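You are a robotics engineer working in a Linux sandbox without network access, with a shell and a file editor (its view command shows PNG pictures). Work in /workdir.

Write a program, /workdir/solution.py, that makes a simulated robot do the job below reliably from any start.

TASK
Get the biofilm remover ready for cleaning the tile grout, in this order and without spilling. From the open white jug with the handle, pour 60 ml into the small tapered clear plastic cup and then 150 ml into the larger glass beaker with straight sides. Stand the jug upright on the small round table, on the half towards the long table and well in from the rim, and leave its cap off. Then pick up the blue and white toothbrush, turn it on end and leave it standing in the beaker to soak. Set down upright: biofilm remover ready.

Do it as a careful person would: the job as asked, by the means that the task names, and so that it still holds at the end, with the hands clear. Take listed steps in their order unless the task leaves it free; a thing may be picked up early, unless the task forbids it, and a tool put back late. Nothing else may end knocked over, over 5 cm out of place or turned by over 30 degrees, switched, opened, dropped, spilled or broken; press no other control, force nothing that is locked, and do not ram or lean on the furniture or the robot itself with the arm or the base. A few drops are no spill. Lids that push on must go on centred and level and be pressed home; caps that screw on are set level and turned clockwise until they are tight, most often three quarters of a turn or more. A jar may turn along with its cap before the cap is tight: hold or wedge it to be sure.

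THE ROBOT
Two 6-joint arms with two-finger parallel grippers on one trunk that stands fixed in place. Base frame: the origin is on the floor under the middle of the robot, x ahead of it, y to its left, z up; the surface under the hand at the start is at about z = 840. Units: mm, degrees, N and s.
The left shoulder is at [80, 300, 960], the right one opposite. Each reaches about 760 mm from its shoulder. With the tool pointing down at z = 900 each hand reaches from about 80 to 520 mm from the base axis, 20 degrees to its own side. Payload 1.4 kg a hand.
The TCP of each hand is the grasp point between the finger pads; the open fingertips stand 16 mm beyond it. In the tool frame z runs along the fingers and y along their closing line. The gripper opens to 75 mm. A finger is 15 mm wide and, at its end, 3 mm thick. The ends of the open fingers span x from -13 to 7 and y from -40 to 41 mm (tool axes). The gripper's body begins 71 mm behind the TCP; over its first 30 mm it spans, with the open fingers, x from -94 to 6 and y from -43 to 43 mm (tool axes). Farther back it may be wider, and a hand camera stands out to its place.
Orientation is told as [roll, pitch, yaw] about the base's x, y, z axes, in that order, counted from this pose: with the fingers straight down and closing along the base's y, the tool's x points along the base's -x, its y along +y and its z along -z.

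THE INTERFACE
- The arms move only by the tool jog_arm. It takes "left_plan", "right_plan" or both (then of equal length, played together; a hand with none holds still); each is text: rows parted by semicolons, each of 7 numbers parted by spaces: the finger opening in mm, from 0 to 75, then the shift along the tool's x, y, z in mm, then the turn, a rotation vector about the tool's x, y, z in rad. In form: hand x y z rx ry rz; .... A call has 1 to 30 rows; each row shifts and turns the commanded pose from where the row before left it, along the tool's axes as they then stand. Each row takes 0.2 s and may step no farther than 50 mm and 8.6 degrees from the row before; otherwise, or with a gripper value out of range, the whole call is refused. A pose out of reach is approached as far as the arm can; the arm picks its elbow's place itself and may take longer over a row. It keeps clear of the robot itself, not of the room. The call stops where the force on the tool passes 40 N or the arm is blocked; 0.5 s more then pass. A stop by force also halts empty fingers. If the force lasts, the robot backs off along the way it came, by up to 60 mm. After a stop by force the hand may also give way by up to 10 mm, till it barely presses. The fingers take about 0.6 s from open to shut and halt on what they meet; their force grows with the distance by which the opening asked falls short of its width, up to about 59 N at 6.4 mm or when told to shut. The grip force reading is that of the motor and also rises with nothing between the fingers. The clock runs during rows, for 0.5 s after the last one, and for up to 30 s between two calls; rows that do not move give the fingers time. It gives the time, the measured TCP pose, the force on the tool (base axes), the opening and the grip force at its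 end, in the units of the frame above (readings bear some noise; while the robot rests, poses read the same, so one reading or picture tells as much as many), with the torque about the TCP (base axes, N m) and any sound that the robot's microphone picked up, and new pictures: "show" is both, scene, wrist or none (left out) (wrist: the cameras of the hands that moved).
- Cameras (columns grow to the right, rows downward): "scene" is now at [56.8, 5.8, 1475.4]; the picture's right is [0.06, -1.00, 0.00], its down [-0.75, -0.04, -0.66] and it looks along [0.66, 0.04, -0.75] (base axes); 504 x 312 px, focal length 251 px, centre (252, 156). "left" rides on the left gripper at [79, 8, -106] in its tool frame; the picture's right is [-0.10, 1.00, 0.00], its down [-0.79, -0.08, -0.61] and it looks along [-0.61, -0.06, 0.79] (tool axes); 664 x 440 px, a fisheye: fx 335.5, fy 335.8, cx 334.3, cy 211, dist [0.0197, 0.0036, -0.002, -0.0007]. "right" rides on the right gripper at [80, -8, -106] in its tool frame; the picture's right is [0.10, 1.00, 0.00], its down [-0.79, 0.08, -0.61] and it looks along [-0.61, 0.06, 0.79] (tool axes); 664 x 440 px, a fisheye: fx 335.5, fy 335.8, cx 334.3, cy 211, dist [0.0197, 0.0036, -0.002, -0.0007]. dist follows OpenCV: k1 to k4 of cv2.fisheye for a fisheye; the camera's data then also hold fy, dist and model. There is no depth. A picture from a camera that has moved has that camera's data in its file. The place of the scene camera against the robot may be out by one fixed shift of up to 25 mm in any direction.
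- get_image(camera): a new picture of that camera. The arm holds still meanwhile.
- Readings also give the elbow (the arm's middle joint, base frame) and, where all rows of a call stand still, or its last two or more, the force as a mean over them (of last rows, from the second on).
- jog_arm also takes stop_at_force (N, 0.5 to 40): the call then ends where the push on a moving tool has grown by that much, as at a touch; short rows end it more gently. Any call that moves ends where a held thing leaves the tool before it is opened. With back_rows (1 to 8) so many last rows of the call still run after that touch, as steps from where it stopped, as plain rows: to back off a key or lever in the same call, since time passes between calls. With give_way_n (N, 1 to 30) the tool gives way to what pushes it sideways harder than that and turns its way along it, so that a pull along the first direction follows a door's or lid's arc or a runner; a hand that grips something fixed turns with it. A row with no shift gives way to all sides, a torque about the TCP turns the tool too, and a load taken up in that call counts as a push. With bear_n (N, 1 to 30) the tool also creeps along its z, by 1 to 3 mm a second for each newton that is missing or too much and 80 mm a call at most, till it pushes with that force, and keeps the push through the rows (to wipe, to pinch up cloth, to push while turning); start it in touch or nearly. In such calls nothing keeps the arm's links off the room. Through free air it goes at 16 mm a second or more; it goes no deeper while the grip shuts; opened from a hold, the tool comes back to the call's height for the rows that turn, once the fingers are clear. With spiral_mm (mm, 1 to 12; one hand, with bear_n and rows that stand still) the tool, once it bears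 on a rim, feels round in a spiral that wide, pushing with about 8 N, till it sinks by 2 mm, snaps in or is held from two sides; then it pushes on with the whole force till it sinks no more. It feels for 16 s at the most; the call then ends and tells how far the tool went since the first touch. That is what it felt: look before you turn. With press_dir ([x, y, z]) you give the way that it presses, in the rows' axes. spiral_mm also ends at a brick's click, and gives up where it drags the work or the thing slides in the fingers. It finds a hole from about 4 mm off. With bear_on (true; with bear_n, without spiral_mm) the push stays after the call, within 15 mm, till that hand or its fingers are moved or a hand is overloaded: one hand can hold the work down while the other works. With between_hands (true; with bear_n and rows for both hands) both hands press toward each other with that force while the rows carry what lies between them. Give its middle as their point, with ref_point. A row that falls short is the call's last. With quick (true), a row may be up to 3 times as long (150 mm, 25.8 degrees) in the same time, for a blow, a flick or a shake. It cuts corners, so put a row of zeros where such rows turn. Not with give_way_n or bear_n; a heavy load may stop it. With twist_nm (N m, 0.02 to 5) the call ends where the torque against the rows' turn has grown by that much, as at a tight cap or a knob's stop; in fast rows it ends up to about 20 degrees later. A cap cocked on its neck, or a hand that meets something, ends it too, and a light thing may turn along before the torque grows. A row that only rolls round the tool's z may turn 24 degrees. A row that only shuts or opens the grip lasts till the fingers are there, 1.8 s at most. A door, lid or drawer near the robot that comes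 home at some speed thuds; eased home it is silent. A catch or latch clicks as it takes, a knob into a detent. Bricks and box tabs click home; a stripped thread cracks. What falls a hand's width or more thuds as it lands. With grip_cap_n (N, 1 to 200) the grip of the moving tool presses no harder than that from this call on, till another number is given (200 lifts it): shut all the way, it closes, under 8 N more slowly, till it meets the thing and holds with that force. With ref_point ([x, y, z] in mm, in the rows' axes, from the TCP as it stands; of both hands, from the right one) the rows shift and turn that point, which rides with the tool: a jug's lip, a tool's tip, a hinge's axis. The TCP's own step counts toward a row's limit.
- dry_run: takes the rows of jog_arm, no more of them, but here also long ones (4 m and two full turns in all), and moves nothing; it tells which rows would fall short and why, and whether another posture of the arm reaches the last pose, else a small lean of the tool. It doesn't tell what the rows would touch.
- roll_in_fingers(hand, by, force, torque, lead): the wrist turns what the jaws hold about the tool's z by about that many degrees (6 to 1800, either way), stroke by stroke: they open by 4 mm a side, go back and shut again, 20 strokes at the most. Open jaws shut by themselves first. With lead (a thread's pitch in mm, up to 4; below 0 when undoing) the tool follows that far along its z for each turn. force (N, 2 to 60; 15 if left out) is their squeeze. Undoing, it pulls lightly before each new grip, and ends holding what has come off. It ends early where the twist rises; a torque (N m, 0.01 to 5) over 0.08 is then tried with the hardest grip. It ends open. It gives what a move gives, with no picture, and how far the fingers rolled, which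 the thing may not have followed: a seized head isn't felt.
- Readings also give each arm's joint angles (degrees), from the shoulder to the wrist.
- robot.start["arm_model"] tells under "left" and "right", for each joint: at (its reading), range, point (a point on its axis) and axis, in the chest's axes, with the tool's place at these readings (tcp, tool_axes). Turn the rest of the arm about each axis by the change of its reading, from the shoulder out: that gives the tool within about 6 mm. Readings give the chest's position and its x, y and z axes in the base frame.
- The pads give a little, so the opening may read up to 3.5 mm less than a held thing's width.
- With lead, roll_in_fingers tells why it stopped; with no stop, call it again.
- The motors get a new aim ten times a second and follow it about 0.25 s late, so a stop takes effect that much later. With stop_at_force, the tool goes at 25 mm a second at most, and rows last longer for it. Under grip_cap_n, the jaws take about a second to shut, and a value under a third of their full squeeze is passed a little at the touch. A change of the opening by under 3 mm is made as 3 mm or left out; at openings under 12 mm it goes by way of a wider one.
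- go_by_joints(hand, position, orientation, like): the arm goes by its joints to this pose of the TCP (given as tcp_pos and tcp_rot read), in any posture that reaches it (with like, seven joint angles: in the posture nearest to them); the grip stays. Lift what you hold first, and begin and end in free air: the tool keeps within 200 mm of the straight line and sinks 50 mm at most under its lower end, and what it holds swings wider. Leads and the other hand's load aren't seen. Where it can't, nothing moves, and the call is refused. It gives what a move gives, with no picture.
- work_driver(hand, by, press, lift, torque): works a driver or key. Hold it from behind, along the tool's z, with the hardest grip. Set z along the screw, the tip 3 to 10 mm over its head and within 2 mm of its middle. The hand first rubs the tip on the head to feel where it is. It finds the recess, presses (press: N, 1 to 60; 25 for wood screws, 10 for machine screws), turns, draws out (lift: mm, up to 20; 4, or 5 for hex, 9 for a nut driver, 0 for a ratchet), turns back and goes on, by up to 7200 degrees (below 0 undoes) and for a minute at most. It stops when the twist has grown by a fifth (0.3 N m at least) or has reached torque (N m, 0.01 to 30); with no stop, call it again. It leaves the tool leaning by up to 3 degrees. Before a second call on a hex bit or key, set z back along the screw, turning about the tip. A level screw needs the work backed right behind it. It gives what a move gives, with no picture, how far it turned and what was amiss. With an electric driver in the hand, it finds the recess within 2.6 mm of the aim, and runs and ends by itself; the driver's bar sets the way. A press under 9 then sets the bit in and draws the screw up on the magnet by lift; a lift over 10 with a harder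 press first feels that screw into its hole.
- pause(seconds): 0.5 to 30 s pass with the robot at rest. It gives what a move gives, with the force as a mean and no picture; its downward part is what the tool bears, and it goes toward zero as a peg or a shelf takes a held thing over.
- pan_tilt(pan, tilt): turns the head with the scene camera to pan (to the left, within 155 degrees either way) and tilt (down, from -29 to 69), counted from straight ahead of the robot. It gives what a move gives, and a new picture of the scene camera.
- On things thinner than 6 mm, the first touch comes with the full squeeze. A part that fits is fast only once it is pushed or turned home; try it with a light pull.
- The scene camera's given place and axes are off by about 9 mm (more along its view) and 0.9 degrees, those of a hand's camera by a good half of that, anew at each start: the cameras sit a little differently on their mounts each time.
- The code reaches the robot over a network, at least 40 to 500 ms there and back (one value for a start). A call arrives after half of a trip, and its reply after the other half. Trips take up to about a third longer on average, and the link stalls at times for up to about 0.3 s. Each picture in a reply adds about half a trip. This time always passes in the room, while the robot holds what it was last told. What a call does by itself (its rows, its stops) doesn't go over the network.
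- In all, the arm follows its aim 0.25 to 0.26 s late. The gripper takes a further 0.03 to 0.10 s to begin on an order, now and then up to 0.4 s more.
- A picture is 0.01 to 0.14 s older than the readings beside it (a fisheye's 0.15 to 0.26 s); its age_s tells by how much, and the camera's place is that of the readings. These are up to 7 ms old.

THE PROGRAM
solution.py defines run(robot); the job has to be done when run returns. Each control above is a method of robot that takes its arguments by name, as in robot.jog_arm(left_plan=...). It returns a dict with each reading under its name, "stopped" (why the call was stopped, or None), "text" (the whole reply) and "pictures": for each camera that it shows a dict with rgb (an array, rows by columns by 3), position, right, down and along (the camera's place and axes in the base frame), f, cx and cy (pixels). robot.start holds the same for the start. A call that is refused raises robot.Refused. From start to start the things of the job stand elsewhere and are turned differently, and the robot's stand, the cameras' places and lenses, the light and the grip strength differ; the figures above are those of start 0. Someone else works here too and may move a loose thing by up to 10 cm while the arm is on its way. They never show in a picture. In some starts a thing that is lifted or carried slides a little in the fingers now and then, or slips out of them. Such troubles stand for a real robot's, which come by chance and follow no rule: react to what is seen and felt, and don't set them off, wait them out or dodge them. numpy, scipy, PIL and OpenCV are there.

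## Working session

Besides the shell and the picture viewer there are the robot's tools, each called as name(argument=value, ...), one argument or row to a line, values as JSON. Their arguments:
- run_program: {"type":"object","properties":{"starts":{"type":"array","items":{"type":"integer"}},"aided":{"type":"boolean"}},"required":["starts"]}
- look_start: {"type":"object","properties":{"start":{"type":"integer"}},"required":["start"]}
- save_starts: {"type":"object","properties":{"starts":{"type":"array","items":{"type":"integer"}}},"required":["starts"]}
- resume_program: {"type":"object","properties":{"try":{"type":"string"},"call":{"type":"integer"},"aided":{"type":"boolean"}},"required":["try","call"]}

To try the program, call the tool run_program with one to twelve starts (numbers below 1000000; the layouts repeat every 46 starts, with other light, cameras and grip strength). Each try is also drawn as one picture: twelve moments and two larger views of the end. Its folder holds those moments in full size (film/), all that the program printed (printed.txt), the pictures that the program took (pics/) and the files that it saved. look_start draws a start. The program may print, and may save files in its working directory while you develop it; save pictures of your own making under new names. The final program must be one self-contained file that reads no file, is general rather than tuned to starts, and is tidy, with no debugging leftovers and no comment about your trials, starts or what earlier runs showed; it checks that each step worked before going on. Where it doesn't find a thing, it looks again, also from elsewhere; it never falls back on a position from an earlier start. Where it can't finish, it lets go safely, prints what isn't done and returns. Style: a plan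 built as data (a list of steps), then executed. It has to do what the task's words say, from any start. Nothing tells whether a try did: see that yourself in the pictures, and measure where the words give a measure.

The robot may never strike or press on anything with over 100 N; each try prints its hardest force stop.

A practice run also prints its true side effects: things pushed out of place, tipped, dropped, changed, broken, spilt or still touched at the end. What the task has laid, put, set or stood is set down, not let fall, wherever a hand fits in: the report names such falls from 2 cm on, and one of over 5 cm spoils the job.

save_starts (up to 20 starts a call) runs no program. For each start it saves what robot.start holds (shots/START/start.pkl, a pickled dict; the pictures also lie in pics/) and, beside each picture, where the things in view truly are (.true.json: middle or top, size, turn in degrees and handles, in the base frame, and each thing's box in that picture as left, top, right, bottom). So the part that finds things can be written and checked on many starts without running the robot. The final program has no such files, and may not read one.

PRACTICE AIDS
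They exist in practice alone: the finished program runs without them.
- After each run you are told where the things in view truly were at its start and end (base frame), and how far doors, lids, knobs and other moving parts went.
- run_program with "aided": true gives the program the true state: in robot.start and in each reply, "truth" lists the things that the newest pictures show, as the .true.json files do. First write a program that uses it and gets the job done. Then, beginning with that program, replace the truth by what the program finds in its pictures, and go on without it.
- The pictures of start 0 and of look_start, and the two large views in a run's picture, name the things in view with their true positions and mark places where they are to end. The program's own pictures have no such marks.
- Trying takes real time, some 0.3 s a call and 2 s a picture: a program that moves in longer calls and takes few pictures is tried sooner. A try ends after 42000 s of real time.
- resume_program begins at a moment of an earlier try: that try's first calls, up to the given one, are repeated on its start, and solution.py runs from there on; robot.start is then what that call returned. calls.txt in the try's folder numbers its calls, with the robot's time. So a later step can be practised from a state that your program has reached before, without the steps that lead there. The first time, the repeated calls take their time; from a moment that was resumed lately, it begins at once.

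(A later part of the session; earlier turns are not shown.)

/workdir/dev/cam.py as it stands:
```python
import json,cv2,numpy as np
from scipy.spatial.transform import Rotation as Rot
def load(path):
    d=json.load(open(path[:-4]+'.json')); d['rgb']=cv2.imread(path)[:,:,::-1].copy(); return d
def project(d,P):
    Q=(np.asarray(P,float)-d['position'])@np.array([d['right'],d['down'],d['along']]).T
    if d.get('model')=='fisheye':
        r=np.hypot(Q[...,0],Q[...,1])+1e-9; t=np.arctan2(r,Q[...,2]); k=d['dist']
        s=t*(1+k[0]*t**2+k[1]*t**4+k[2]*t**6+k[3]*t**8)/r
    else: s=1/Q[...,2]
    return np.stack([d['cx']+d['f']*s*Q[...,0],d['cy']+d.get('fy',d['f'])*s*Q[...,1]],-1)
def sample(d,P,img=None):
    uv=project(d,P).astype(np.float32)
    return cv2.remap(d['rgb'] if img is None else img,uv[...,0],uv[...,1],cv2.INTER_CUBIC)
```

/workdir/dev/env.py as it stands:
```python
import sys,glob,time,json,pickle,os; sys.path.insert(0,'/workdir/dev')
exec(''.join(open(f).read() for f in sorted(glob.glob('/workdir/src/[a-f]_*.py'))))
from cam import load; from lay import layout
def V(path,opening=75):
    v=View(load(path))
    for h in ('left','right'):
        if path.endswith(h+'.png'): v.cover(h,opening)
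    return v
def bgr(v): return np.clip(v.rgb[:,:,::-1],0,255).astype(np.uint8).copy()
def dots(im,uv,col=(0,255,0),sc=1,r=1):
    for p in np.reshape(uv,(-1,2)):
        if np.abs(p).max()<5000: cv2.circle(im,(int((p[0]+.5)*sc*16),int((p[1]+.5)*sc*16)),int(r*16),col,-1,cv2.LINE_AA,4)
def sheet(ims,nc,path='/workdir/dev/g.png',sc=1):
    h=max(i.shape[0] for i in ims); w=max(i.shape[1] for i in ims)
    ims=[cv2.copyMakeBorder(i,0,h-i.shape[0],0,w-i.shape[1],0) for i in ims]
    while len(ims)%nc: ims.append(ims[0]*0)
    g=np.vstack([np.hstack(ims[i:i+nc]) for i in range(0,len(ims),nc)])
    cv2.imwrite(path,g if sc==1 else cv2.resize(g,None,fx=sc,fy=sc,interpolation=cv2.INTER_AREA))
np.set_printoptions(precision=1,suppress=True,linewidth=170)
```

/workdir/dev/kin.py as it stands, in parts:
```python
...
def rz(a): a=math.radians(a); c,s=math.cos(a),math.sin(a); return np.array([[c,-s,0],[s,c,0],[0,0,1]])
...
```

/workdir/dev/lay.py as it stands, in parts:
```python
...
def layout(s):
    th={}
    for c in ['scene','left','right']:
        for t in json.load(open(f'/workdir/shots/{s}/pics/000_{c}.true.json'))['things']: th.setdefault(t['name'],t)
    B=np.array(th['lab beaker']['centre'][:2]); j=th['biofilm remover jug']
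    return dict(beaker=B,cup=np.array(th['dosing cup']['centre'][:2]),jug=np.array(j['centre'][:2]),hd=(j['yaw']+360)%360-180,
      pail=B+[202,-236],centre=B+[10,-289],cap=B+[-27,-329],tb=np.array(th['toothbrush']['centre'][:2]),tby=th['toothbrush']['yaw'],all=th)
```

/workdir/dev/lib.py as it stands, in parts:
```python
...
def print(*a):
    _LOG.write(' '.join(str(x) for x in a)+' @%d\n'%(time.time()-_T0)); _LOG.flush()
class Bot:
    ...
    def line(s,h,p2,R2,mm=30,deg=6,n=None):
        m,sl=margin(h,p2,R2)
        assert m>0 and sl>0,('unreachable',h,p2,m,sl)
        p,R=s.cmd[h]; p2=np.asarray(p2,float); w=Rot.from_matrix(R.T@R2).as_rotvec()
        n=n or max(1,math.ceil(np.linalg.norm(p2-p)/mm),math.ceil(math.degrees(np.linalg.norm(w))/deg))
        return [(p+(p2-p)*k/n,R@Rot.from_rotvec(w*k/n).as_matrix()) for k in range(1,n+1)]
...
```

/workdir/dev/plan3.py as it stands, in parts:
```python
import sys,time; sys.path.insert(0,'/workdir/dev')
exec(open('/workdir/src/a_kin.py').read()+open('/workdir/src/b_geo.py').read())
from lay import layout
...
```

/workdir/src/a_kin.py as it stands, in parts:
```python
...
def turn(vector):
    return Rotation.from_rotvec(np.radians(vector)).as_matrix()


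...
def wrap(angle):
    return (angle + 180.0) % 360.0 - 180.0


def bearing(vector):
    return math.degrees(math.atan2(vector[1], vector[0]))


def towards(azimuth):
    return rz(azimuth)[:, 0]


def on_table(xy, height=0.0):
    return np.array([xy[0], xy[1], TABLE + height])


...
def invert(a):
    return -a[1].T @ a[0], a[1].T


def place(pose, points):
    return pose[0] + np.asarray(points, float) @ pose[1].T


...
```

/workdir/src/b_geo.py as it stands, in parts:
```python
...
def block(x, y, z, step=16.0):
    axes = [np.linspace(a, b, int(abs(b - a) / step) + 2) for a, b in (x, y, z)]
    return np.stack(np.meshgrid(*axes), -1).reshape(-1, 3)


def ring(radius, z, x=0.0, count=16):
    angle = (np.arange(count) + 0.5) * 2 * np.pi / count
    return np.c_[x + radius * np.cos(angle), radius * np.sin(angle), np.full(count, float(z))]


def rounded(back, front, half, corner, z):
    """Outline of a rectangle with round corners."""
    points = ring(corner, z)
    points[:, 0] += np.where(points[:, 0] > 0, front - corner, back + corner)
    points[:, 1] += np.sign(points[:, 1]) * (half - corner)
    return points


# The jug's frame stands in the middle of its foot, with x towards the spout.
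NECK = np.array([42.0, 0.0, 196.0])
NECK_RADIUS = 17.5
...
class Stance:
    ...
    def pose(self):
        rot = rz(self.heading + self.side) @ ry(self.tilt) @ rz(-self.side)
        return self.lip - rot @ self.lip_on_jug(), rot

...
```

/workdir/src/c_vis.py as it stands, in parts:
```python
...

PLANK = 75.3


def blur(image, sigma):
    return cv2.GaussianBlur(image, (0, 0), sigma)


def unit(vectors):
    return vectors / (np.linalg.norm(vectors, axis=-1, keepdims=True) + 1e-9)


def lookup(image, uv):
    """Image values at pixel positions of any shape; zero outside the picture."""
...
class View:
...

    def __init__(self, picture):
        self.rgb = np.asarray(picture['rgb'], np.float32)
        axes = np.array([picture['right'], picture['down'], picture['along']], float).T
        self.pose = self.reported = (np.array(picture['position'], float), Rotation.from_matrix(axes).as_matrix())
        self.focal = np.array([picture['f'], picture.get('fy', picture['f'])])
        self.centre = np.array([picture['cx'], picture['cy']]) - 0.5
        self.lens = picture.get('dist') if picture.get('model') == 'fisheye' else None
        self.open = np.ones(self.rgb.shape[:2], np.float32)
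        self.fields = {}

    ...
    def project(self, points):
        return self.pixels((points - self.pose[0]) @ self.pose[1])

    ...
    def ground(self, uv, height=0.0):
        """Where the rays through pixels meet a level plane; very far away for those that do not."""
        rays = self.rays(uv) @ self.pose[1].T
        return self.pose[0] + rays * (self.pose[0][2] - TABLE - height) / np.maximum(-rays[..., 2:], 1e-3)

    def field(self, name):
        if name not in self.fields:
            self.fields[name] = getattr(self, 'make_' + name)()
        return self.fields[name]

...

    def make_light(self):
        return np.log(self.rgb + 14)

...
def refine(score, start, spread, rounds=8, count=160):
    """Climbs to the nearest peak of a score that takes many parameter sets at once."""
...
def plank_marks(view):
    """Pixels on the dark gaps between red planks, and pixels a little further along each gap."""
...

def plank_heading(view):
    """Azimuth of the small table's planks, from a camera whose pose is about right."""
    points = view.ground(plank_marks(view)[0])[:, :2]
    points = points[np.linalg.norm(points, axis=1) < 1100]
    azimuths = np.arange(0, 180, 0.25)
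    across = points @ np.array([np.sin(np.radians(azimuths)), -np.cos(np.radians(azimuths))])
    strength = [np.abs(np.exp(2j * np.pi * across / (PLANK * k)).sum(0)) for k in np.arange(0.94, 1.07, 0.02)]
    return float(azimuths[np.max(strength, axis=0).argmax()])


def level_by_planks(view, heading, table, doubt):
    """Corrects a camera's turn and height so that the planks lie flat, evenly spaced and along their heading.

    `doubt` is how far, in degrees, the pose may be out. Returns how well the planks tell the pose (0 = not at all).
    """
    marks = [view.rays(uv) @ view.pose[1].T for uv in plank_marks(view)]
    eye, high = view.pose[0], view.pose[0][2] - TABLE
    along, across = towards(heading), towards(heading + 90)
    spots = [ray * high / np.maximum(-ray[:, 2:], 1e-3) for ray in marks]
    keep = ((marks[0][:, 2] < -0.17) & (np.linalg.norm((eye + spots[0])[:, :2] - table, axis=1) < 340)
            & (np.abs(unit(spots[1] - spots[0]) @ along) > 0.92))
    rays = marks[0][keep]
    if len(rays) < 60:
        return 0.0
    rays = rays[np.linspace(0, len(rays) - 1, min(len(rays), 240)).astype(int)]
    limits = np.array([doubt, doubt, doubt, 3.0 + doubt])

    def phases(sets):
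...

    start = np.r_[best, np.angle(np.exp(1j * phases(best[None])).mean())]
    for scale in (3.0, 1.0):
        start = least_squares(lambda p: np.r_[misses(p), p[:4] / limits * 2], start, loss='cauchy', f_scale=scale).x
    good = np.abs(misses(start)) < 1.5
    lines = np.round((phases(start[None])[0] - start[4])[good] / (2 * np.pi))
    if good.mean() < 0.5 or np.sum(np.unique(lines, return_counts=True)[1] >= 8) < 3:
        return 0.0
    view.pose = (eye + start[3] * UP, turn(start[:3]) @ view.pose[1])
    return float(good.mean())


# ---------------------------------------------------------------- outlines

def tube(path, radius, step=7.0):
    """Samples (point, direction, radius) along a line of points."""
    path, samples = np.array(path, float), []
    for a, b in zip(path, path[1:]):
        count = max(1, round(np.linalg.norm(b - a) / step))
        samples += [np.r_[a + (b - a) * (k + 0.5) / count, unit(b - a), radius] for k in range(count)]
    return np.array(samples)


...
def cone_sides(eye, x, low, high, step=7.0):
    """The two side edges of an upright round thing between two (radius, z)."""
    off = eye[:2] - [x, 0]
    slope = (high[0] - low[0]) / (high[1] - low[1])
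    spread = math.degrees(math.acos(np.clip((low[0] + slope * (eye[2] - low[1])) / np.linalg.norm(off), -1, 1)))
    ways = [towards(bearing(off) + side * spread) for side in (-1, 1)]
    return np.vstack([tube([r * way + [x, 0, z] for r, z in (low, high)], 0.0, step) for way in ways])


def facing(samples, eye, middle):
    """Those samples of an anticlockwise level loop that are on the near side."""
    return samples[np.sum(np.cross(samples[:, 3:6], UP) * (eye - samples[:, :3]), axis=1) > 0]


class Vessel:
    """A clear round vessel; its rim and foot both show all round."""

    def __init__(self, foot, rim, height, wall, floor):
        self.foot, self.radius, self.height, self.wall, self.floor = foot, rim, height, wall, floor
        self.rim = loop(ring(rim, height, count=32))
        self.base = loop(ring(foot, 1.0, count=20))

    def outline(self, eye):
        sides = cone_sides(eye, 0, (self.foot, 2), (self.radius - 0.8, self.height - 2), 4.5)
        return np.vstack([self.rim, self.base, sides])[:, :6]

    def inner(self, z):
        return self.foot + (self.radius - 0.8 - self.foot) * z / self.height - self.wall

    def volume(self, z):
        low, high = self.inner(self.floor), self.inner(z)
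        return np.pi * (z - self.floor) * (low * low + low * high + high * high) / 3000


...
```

View /workdir/dev/g.png

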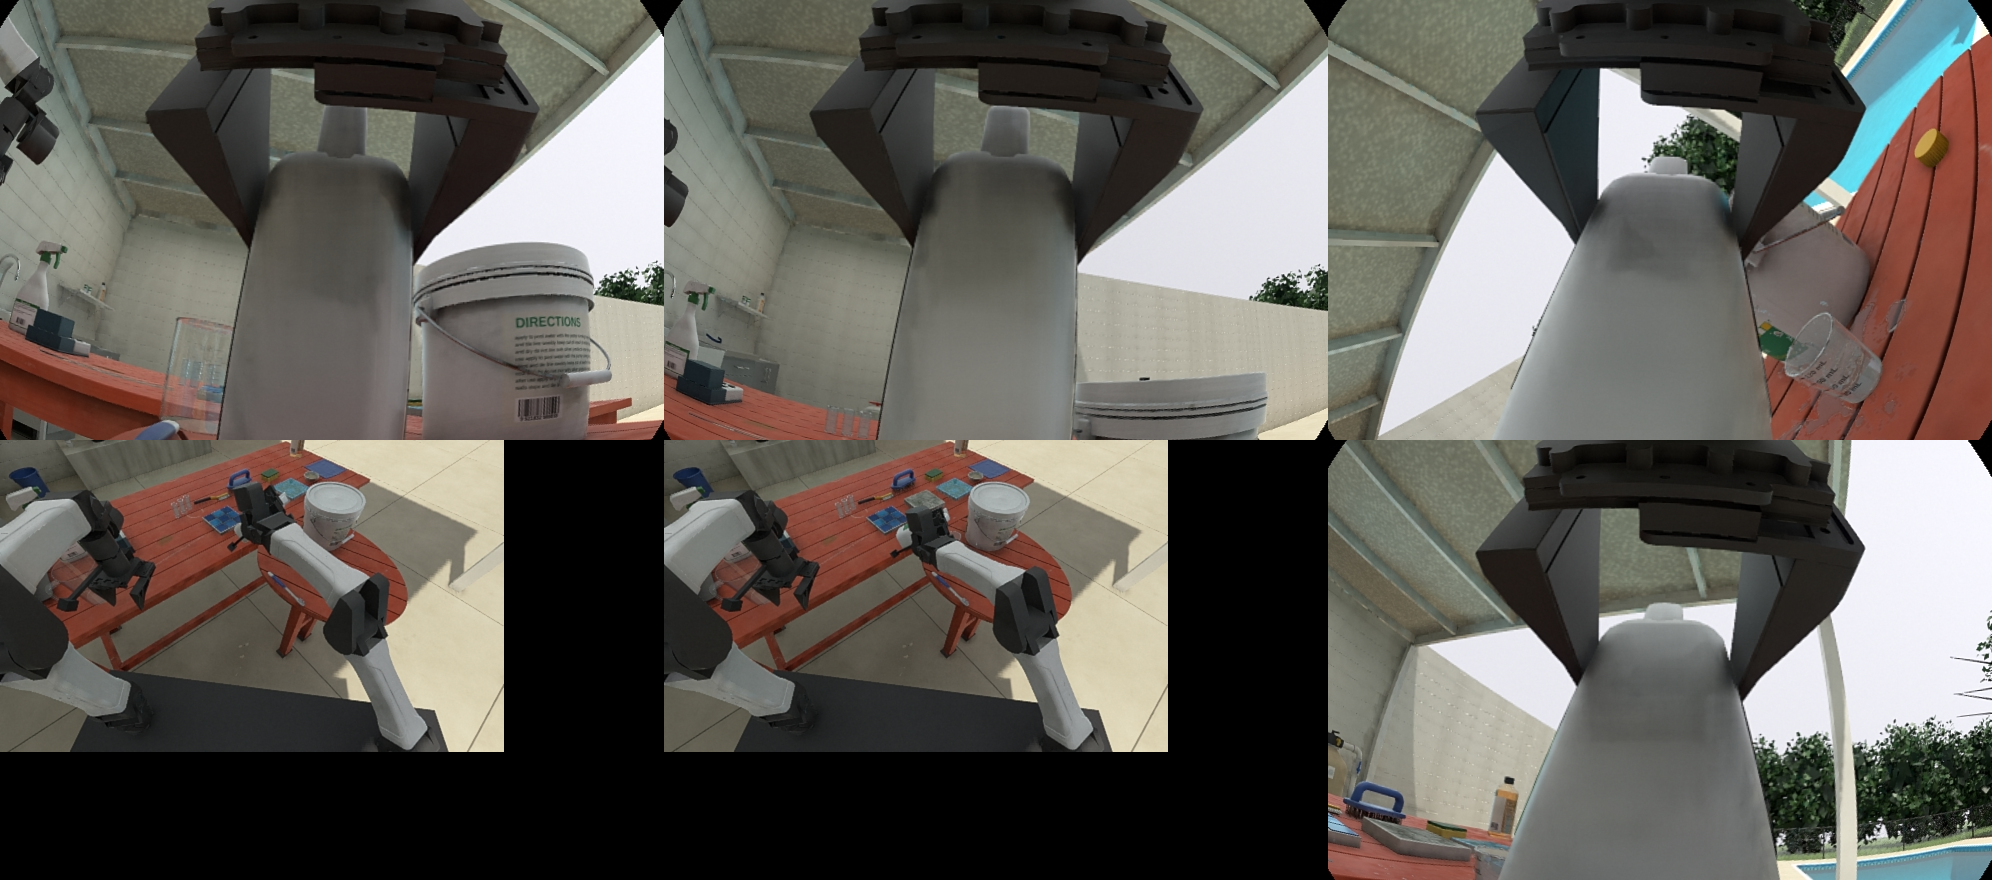

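```bash
cd /workdir
python3 - <<'E'
exec(open('dev/env.py').read())
# rectified top view of toothbrush from hand pictures
v=V('runs/019_start28/pics/006_right.png'); L=layout(28)
print(level_by_planks(v,64,L['beaker']+[72,-228],4))
ims=[]
for p in ('004_right','005_right','006_right','008_right'):
    v=V(f'runs/019_start28/pics/{p}.png'); level_by_planks(v,64,L['beaker']+[72,-228],4)
    X,Y=np.meshgrid(np.arange(-130,130,.25),np.arange(-30,30,.25))
    P=place((on_table(L['tb'],6),rz(L['tby'])),np.dstack([X,-Y,0*X]))
    im=np.clip(lookup(v.rgb,v.project(P)),0,255).astype(np.uint8)[:,:,::-1].copy()
    for x in range(-100,101,20): cv2.line(im,((x+130)*4,0),((x+130)*4,15),(0,255,255)); cv2.putText(im,str(x),((x+130)*4-10,30),0,.4,(0,255,255))
    ims.append(im)
v=V('runs/018_start19/pics/019_left.png'); ims.append(cv2.resize(bgr(v)[::-1,::-1][320:440,360:620],None,fx=4,fy=4,interpolation=cv2.INTER_CUBIC))
sheet(ims,1)
E
```

```text
0.9583333333333334
```

View /workdir/dev/g.png

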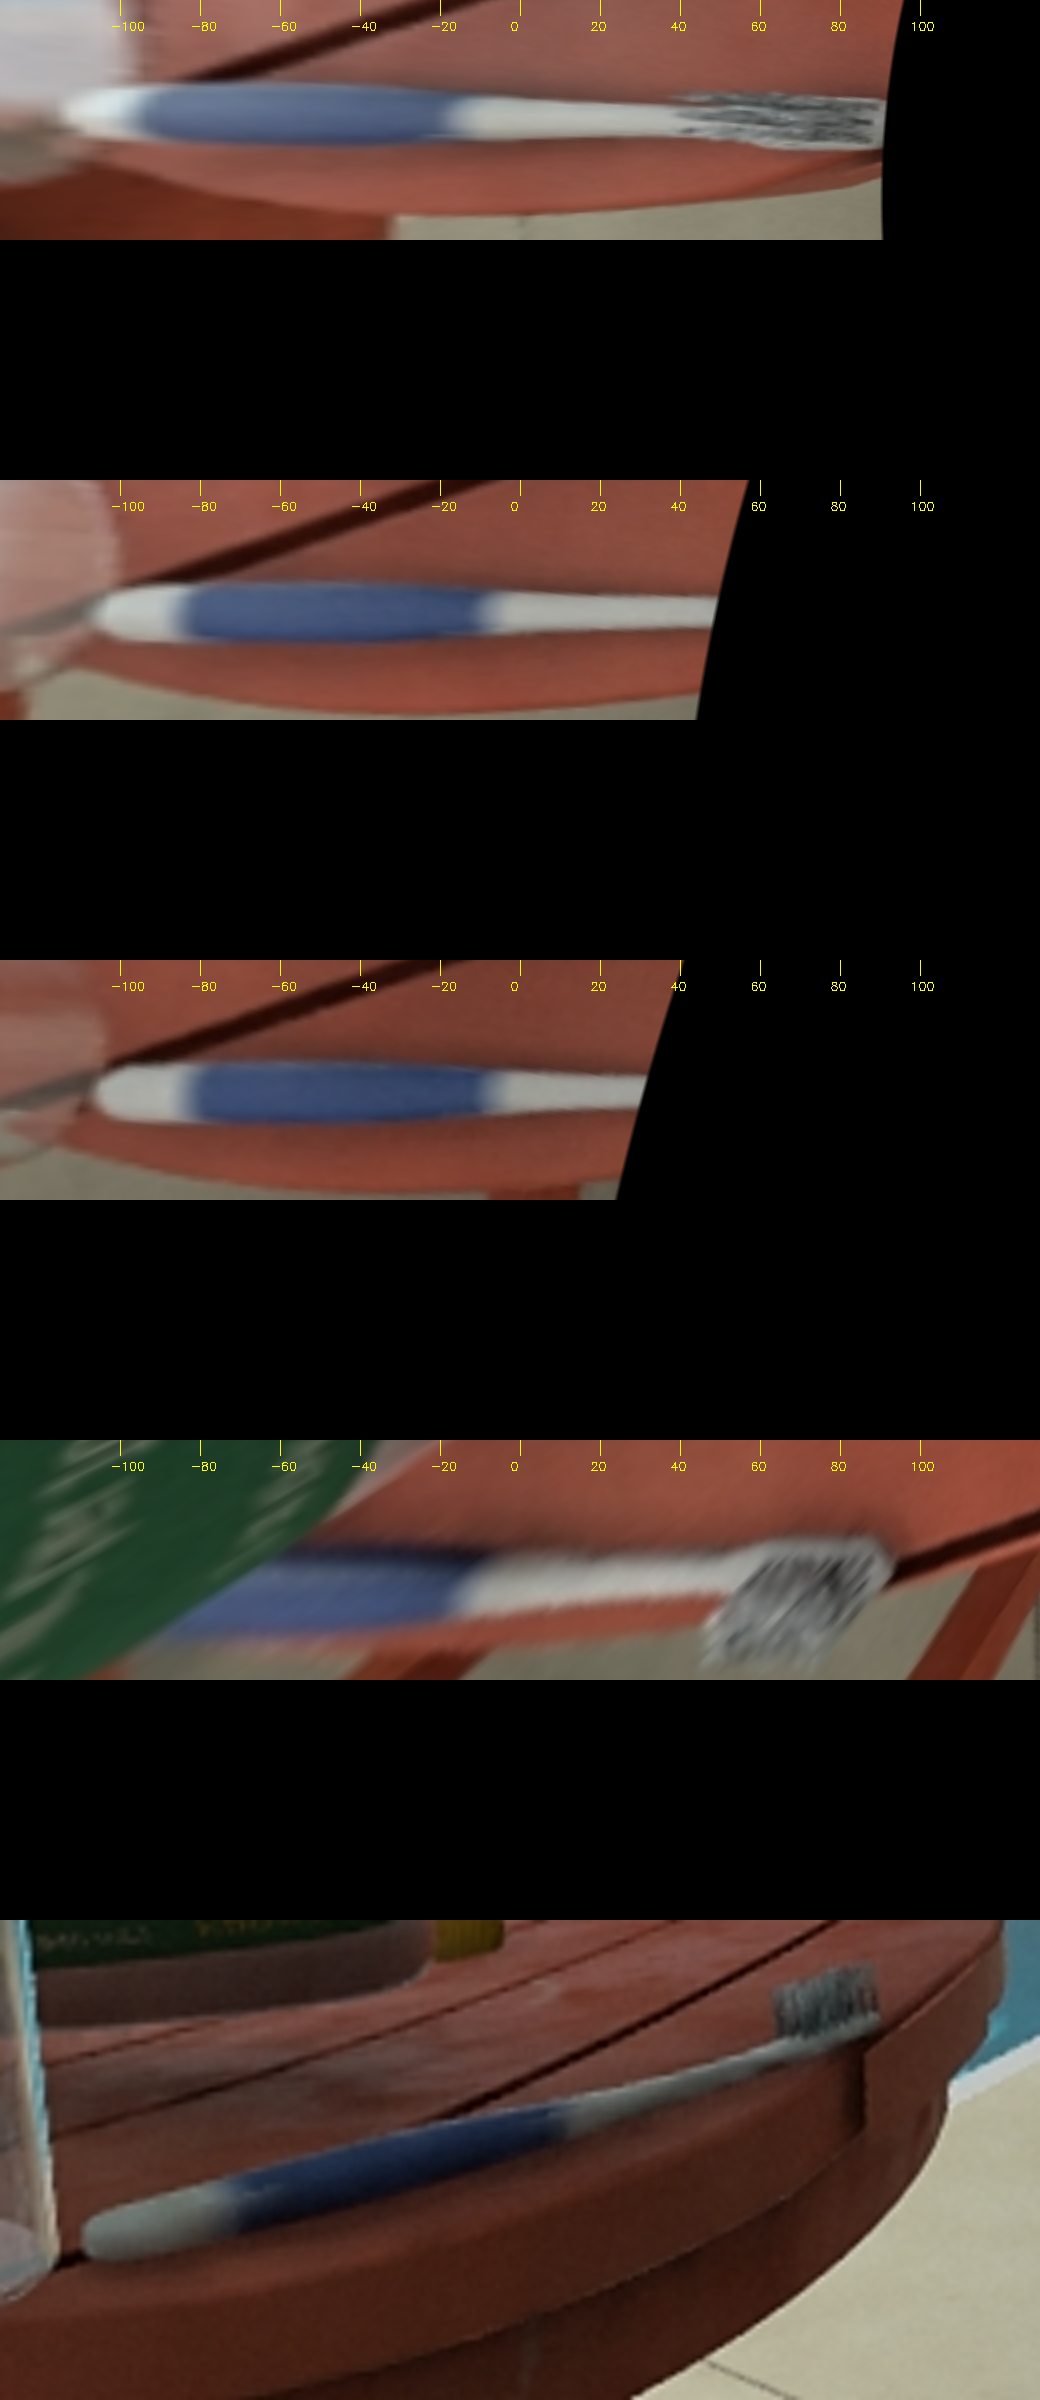

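```bash
cd /workdir; python3 - <<'E'
s=open('src/c_vis.py').read()
head=s[:s.index('# ---------------------------------------------------------------- outlines')]
head=head.replace('''    def __init__(self, picture):
        self.rgb''','''    def __init__(self, picture, pivot=None):
        self.rgb''').replace('''        self.focal = np.array''','''        self.pivot = self.pose[0] if pivot is None else pivot
        self.focal = np.array''')
head=head.replace('''    def make_light(self):''','''    def make_blue(self):
        r, g, b = cv2.split(blur(self.rgb, 0.6))
        return np.clip((b - np.maximum(r, g)) / (b + r + 12) / 0.14, 0, 1)

    def make_yellow(self):
        r, g, b = cv2.split(blur(self.rgb, 0.6))
        return np.clip(((g - b) / (g + b + 12) - 0.22) / 0.15, 0, 1) * (r > g)

    def make_green(self):
        r, g, b = cv2.split(blur(self.rgb, 0.6))
        return np.clip(((g - np.maximum(r, b)) / (g + r + 12) - 0.04) / 0.08, 0, 1)

    def make_pale(self):
        r, g, b = cv2.split(blur(self.rgb, 0.6))
        high, low = np.maximum(np.maximum(r, g), b), np.minimum(np.minimum(r, g), b)
        return np.clip((0.24 - (high - low) / (high + low + 12)) / 0.12, 0, 1) * np.clip(high / 25 - 1, 0, 1)

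    def make_light(self):''').replace("self.fields[name] = getattr(self, 'make_' + name)()","self.fields[name] = getattr(self, 'make_' + name)().astype(np.float32)")
a=head.index('def plank_heading'); b=head.index('def level_by_planks')
head=head[:a]+'''def plank_heading(view, table):
    """Azimuth of the small table's planks, from a camera whose pose is about right."""
    points = view.ground(plank_marks(view)[0])
    points = points[inside(table, points) > 10][:, :2]
    azimuths = bearing(table[1][:, 0]) + PLANK_SKEW + np.arange(-25, 25, 0.2)
    across = points @ np.array([np.sin(np.radians(azimuths)), -np.cos(np.radians(azimuths))])
    strength = [np.abs(np.exp(2j * np.pi * across / (PLANK * k)).sum(0)) for k in np.arange(0.94, 1.07, 0.01)]
    return float(azimuths[np.max(strength, axis=0).argmax()])


'''+head[b:]
head=head.replace('def level_by_planks(view, heading, table, doubt):','def level_by_planks(view, table, doubt):')
head=head.replace('''    along, across = towards(heading), towards(heading + 90)
''','''    along, across = (table[1] @ rz(PLANK_SKEW)).T[:2]
''').replace("(np.linalg.norm((eye + spots[0])[:, :2] - table, axis=1) < 340)","(inside(table, eye + spots[0]) > -40)")
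head=head.replace("PLANK = 75.3\n","PLANK, PLANK_SKEW = 75.3, 19.0\n")
head=head.replace('''    view.pose = (eye + start[3] * UP, turn(start[:3]) @ view.pose[1])
''','''    swung = view.pivot + turn(start[:3]) @ (eye - view.pivot)
    view.pose = (np.r_[swung[:2], eye[2] + start[3]], turn(start[:3]) @ view.pose[1])
''')
open('src/c_vis.py','w').write(head.rstrip()+'\n')
g=open('src/b_geo.py').read()
if 'def inside' not in g:
    g=g.replace('''# The jug's frame stands''','''# The small table's frame lies in the middle of its oval top, with x towards the long table.
OVAL = np.array([345.0, 250.0])
LONG_TABLE_EDGE = 260.0


def inside(table, points):
    """About how far points lie within the small table's rim."""
    local = place(invert(table), points)[..., :2]
    size = np.linalg.norm(local / OVAL, axis=-1) + 1e-9
    return (1 - size) * size / (np.linalg.norm(local / OVAL ** 2, axis=-1) + 1e-12)


# The jug's frame stands''')
    open('src/b_geo.py','w').write(g)
E
cat > src/d_things.py <<'E'


# ---------------------------------------------------------------- the things and how they look

def tube(path, radius, step=7.0):
    """Samples (point, direction, radius) along a line of points."""
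    path, samples = np.array(path, float), []
    for a, b in zip(path, path[1:]):
        count = max(1, round(np.linalg.norm(b - a) / step))
        samples += [np.r_[a + (b - a) * (k + 0.5) / count, unit(b - a), radius] for k in range(count)]
    return np.array(samples)


def loop(points, step=7.0):
    """Samples (point, direction) round a closed line."""
    return tube(np.vstack([points, points[:1]]), 0.0, step)[:, :6]


def flanks(samples, eye):
    """The two edges that a tube shows to an eye, as samples and their outward normals."""
    normals = unit(np.cross(samples[:, 3:6], samples[:, :3] - eye))
    normals = np.vstack([normals, -normals])
    samples = np.vstack([samples, samples])
    return np.hstack([samples[:, :3] + normals * samples[:, 6:], samples[:, 3:6]]), normals


def cone_sides(eye, x, low, high, step=7.0):
    """The two side edges of an upright round thing between two (radius, z)."""
    off = eye[:2] - [x, 0]
    slope = (high[0] - low[0]) / (high[1] - low[1])
    spread = math.degrees(math.acos(np.clip((low[0] + slope * (eye[2] - low[1])) / np.linalg.norm(off), -1, 1)))
    ways = [towards(bearing(off) + side * spread) for side in (-1, 1)]
    return np.vstack([tube([r * way + [x, 0, z] for r, z in (low, high)], 0.0, step) for way in ways])[:, :6]


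def facing(samples, eye):
    """Those samples of an anticlockwise level loop that are on the near side."""
    return samples[np.sum(np.cross(samples[:, 3:6], UP) * (eye - samples[:, :3]), axis=1) > 0]


class Thing:
    """A shape: its edges and colour marks as an eye sees them, and the posts (x, radius, height) that bound it."""
    round, posts, sure = True, (), 0.3

    def outline(self, eye):
        return np.zeros((0, 6))

    def marks(self, eye):
        return []


class Vessel(Thing):
    """A clear round vessel; its rim and foot both show all round."""

    def __init__(self, foot, rim, height, wall, floor):
        self.foot, self.radius, self.height, self.wall, self.floor = foot, rim, height, wall, floor
        self.rim, self.base = loop(ring(rim, height, count=32)), loop(ring(foot, 1.0, count=20))
        self.posts = [(0, rim + 1.5, height)]

    def outline(self, eye):
        sides = cone_sides(eye, 0, (self.foot, 2), (self.radius - 0.8, self.height - 2), 4.5)
        return np.vstack([self.rim, self.base, sides])

    def marks(self, eye):
        return [('red', np.vstack([ring(self.foot / 2, 0, count=4), [[0, 0, self.height / 3]]]), -0.15)]

    def inner(self, z):
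        return self.foot + (self.radius - 0.8 - self.foot) * z / self.height - self.wall

    def volume(self, z):
        low, high = self.inner(self.floor), self.inner(z)
        return np.pi * (z - self.floor) * (low * low + low * high + high * high) / 3000


class Pail(Thing):
    posts = [(0, 108, 186)]
    lid, base = loop(ring(106, 179, count=48), 14), loop(ring(90, 1, count=40), 14)

    def outline(self, eye):
        top = self.lid if eye[2] > 200 else facing(self.lid, eye)
        return np.vstack([top, facing(self.base, eye), cone_sides(eye, 0, (90, 4), (100, 140), 10)])

    def marks(self, eye):
        return [('pale', np.vstack([ring(90, 175), ring(80, 110), ring(75, 15)]), 0.3)]


class Cap(Thing):
    posts = [(0, 22, 22)]

    def marks(self, eye):
        return [('yellow', np.vstack([ring(17, 21), ring(8, 21)]), 0.7), ('yellow', ring(32, 16), -0.7)]


class Jug(Thing):
    round, posts = False, [(-34, 37, 190), (0, 34, 190), (34, 37, 196)]
    corners = [(tube([(49.5 * a, 18 * b, 6), (49.5 * a, 18 * b, 132)], 14), a, b) for a in (-1, 1) for b in (-1, 1)]
    base = loop(rounded(-62.5, 62.5, 31, 13, 1.0))
    mouth = loop(ring(NECK_RADIUS - 1, 196, NECK[0], 20))
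    handle = tube([(6, 0, 168), (-2, 0, 180), (-8, 0, 183), (-40, 0, 183), (-50, 0, 177), (-52, 0, 158)], 7.5, 6)

    def outline(self, eye):
        parts = [facing(self.base, eye), flanks(self.handle, eye)[0],
                 self.mouth if eye[2] > 200 else facing(self.mouth, eye),
                 cone_sides(eye, NECK[0], (NECK_RADIUS, 173), (NECK_RADIUS, 195), 4.5)]
        for samples, a, b in self.corners:
            edges, normals = flanks(samples, eye)
            parts.append(edges[(normals[:, 0] * a >= 0) & (normals[:, 1] * b > 0)])
        return np.vstack(parts)

    def marks(self, eye):
        body = np.vstack([rounded(-57, 57, 26, 10, z)[::2] for z in (12, 70, 135)] + [ring(9, 182, NECK[0], 6)])
        side = 32 * np.sign(eye[1])
        label = [('green', block((-45, 45), (side, side), (35, 60), 30), 0.1 * np.sign(side))]
        return [('red', body, -0.5), ('pale', body, 0.25)] + label * (abs(eye[1]) > 32 + 0.3 * abs(eye[0]))


class Brush(Thing):
    """The toothbrush's frame lies on the table under its middle, with x towards the head."""
    round, posts = False, [(x, 11, 17) for x in range(-85, 86, 17)]
    shaft = np.vstack([tube([(-88, 0, 4.5), (-10, 0, 4.5)], 6.3), tube([(10, 0, 3.5), (60, 0, 3.5)], 3.8)])

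    def outline(self, eye):
        return flanks(self.shaft, eye)[0]

    def marks(self, eye):
        def line(a, b):
            return block((a, b), (0, 0), (7, 7), 4)[::4]

        white = np.vstack([line(-92, -76), line(3, 19)])
        return [('blue', line(-71, -2), 0.6), ('blue', white, -0.3), ('red', line(25, 90), -0.3),
                ('blue', block((-60, -10), (-17, 17), (2, 2), 40), -0.4)]


THINGS = {'pail': Pail(), 'jug': Jug(), 'beaker': Vessel(34.5, 35.5, 95.0, 1.5, 2.0),
          'cup': Vessel(22.0, 29.5, 68.0, 0.8, 1.5), 'brush': Brush(), 'cap': Cap()}


# ---------------------------------------------------------------- finding things

def likeness(view, thing, positions, rotations, sigma, alike=False):
    """How well a picture shows a thing in each of many poses; `alike` if the poses differ only a little."""
    eyes = np.einsum('nji,nj->ni', rotations, view.pose[0] - positions)
    sides = np.zeros(len(eyes)) if alike else np.round(np.arctan2(eyes[:, 1], eyes[:, 0]) * 5)
    origins, axes = (positions - view.pose[0]) @ view.pose[1], rotations.transpose(0, 2, 1) @ view.pose[1]
    origins, axes, scores = origins.astype(np.float32), axes.astype(np.float32), np.zeros(len(eyes))
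    for side in np.unique(sides):
        chosen = np.nonzero(sides == side)[0]
        eye = np.median(eyes[chosen], axis=0)
        outline, marks = thing.outline(eye).astype(np.float32), thing.marks(eye)
        for part in np.array_split(chosen, len(chosen) // 3000 + 1):
            if len(outline):
                points = origins[part, None] + outline[:, :3] @ axes[part]
                uv = view.pixels(points)
                way = unit(view.pixels(points + outline[:, 3:] @ axes[part]) - uv)
                edges = lookup(view.edges(sigma), uv)
                scores[part] += np.mean(edges[..., 0] * (way[..., 1] ** 2 - way[..., 0] ** 2)
                                        - edges[..., 1] * 2 * way[..., 0] * way[..., 1], axis=1)
            for colour, points, weight in marks:
                uv = view.pixels(origins[part, None] + points.astype(np.float32) @ axes[part])
                scores[part] += weight * np.mean(lookup(view.field(colour), uv) * lookup(view.open, uv), axis=1)
    return scores


def standing(sets):
    """Poses on the table from rows of x, y and heading."""
    return np.c_[sets[:, :2], np.full(len(sets), TABLE)], turn(sets[:, 2:3] * UP)


def sharpness(view, position, step):
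    """The blur of the edges, in pixels, that suits a search in steps of so many mm."""
    pixels = 0.45 * step * view.focal[0] / np.linalg.norm(position - view.pose[0])
    return min((1.0, 1.5, 2.2, 3.2, 4.5), key=lambda sigma: abs(sigma - pixels))


def search(views, thing, spots, headings, step):
    """The pose on the table, from among spots and headings, that the pictures show best, and its score."""
    middle = on_table(spots.mean(0))

    def score(sets, step, alike=False):
        total = 0.0
        for view in views:
            if thing.round:
                off = view.pose[0][:2] - sets[:, :2]
                sets = np.c_[sets[:, :2], np.degrees(np.arctan2(off[:, 1], off[:, 0]))]
            total = total + likeness(view, thing, *standing(sets), sharpness(view, middle, step), alike)
        return total / len(views)

    sets = np.vstack([np.c_[spots[:, :2], np.full(len(spots), heading)] for heading in headings])
    scores, found = score(sets, step), []
    for _ in range(5):
        best = sets[np.argmax(scores)]
        scores[(np.hypot(*(sets - best)[:, :2].T) < 2.5 * step) & (np.abs(wrap(sets[:, 2] - best[2])) < 35)] = -9
        best = refine(lambda s: score(s, step, True), best, (step / 2, step / 2, 6), 3, 80)[0]
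        found.append(refine(lambda s: score(s, 0, True), best, (step / 4, step / 4, 3), 5, 80))
    best, value = max(found, key=lambda one: one[1])
    return (on_table(best), rz(best[2])), value


def find_table(view):
    """The small table's pose from the scene camera: a red oval that runs into the long table at one end."""
    red = blur(view.field('red'), 1.5)
    rim = ring(1.0, 0.0, count=48) * np.r_[OVAL, 0]
    free = rim[rim[:, 0] < 0.4 * OVAL[0]]
    outward = unit(free / np.r_[OVAL, 1] ** 2)
    beyond = block((LONG_TABLE_EDGE + 100, LONG_TABLE_EDGE + 400), (0, 500), (0, 0), 150)

    def score(sets, band):
        positions, rotations = standing(sets)

        def redness(points):
            return lookup(red, view.project(positions[:, None] + points @ rotations.transpose(0, 2, 1))).mean(1)

        return (redness(free - band * outward) - redness(free + band * outward - 22 * UP)
                + 0.3 * redness(0.6 * rim) + 0.3 * redness(beyond))

    sets = block((350, 1100), (-700, 500), (0, 0), 35)[::2]
    sets = np.vstack([sets + [0, 0, heading] for heading in range(0, 360, 20)])
    best = refine(lambda s: score(s, 25), sets[np.argmax(score(sets, 35))], (25, 25, 12))[0]
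    table = (on_table(best), rz(best[2]))
    table = (table[0], rz(plank_heading(view, table) - PLANK_SKEW))
    level_by_planks(view, table, 1.2)
    best, value = refine(lambda s: score(np.c_[s, np.full(len(s), bearing(table[1][:, 0]))], 9), best[:2], (15, 15))
    return (on_table(best), table[1]), value
E
cat > dev/t_scene.py <<'E'
exec(open('/workdir/dev/env.py').read())
NAMES=dict(pail='pail',jug='jug',beaker='beaker',cup='cup',brush='tb',cap='cap')
for s in map(int,sys.argv[1:]):
    t=time.time(); L=layout(s); v=V(f'shots/{s}/pics/000_scene.png'); T,val=find_table(v)
    out='%2d table %s hd %.1f %.2f dz %.0f %.1fs'%(s,T[0][:2]-L['beaker']-[72,-228],bearing(T[1][:,0]),val,v.pose[0][2]-v.reported[0][2],time.time()-t)
    for n,step,hs in(('pail',12,[0]),('jug',14,range(0,360,15)),('beaker',5,[0]),('cup',5,[0]),('brush',8,range(0,360,10)),('cap',8,[0])):
        t=time.time(); sp=place(T,block((-345,345),(-250,250),(0,0),step)[::2]); sp=sp[inside(T,sp)>0]
        p,val=search([v],THINGS[n],sp,hs,step)
        out+=' | %s %s %.2f'%(n,(p[0][:2]-L[NAMES[n]]).round().astype(int),val)
        if n=='jug': out+=' h%.0f'%wrap(bearing(p[1][:,0])-L['hd'])
        if n=='brush': out+=' h%.0f'%wrap(bearing(p[1][:,0])-L['tby'])
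        out+=' %.1fs'%(time.time()-t)
    print(out)
E
python3 dev/t_scene.py 0 1 2 3 4 5 6 7
```

```text
Traceback (most recent call last):
  File "/workdir/dev/t_scene.py", line 8, in <module>
    p,val=search([v],THINGS[n],sp,hs,step)
          ~~~~~~^^^^^^^^^^^^^^^^^^^^^^^^^^
  File "<string>", line 718, in search
  File "<string>", line 714, in score
  File "<string>", line 678, in likeness
  File "<string>", line 643, in marks
TypeError: can't multiply sequence by non-int of type 'numpy.bool'
```

```bash
cd /workdir; sed -i 's/label \* (abs(eye\[1\]) > 32 + 0.3 \* abs(eye\[0\]))/(label if abs(eye[1]) > 32 + 0.3 * abs(eye[0]) else [])/' src/d_things.py; python3 dev/t_scene.py 0 1 2 3 4 5 6 7
```

```text
 0 table [201.3 453.4] hd -49.0 0.69 dz 0 0.6s | pail [-110  711] 0.27 0.2s | jug [ 14 578] 0.36 h53 0.9s | beaker [ 13 450] 0.19 0.3s | cup [ 13 488] 0.20 0.2s | brush [327 348] 0.70 h-1 1.5s | cap [451 629] 0.41 0.1s
 1 table [241.5 354.5] hd -49.1 0.60 dz 0 0.5s | pail [206 170] 0.27 0.2s | jug [565 135] 0.19 h-56 0.9s | beaker [ 80 327] 0.24 0.3s | cup [ 98 447] 0.21 0.2s | brush [372 188] 0.85 h96 1.5s | cap [470 563] 0.10 0.0s
 2 table [489.8 265.5] hd -51.9 0.34 dz -0 0.4s | pail [504 311] 0.45 0.1s | jug [707 234] 0.46 h56 0.7s | beaker [639  50] 0.15 0.3s | cup [542 193] 0.14 0.3s | brush [954   2] 0.84 h-67 1.2s | cap [344 282] 0.00 0.0s
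 3 table [16.  17.5] hd 32.1 0.72 dz 0 0.4s | pail [43  1] 0.70 0.1s | jug [27  3] 0.85 h-0 0.6s | beaker [ -45 -175] 0.48 0.2s | cup [26  7] 0.31 0.2s | brush [20  9] 1.29 h-1 1.2s | cap [11  3] 0.56 0.0s
 4 table [226.1 458.5] hd -36.5 0.64 dz 0 0.3s | pail [298 221] 0.22 0.1s | jug [406 660] 0.19 h138 0.7s | beaker [347 458] 0.21 0.2s | cup [253 583] 0.21 0.2s | brush [471 256] 0.79 h6 1.1s | cap [482 633] 0.46 0.0s
 5 table [ 75.5 488.7] hd -51.8 0.50 dz -1 0.6s | pail [-271  713] 0.27 0.2s | jug [-94 584] 0.22 h144 0.9s | beaker [-43 427] 0.19 0.3s | cup [-187  557] 0.23 0.2s | brush [351 519] 0.70 h94 1.6s | cap [240 698] 0.32 0.1s
 6 table [232.4 457.6] hd -49.9 0.28 dz -1 0.6s | pail [428 446] 0.44 0.2s | jug [543 359] 0.47 h-141 0.9s | beaker [547 320] 0.33 0.3s | cup [ 33 167] 0.18 0.2s | brush [316 607] 0.82 h-75 1.6s | cap [267 680] 0.16 0.1s
 7 table [207.7 460.8] hd -50.9 0.66 dz 0 0.5s | pail [-89 718] 0.28 0.2s | jug [  5 567] 0.35 h-101 0.9s | beaker [ 53 425] 0.17 0.3s | cup [ 67 511] 0.19 0.2s | brush [465 293] 0.78 h6 1.6s | cap [469 633] 0.37 0.1s
```

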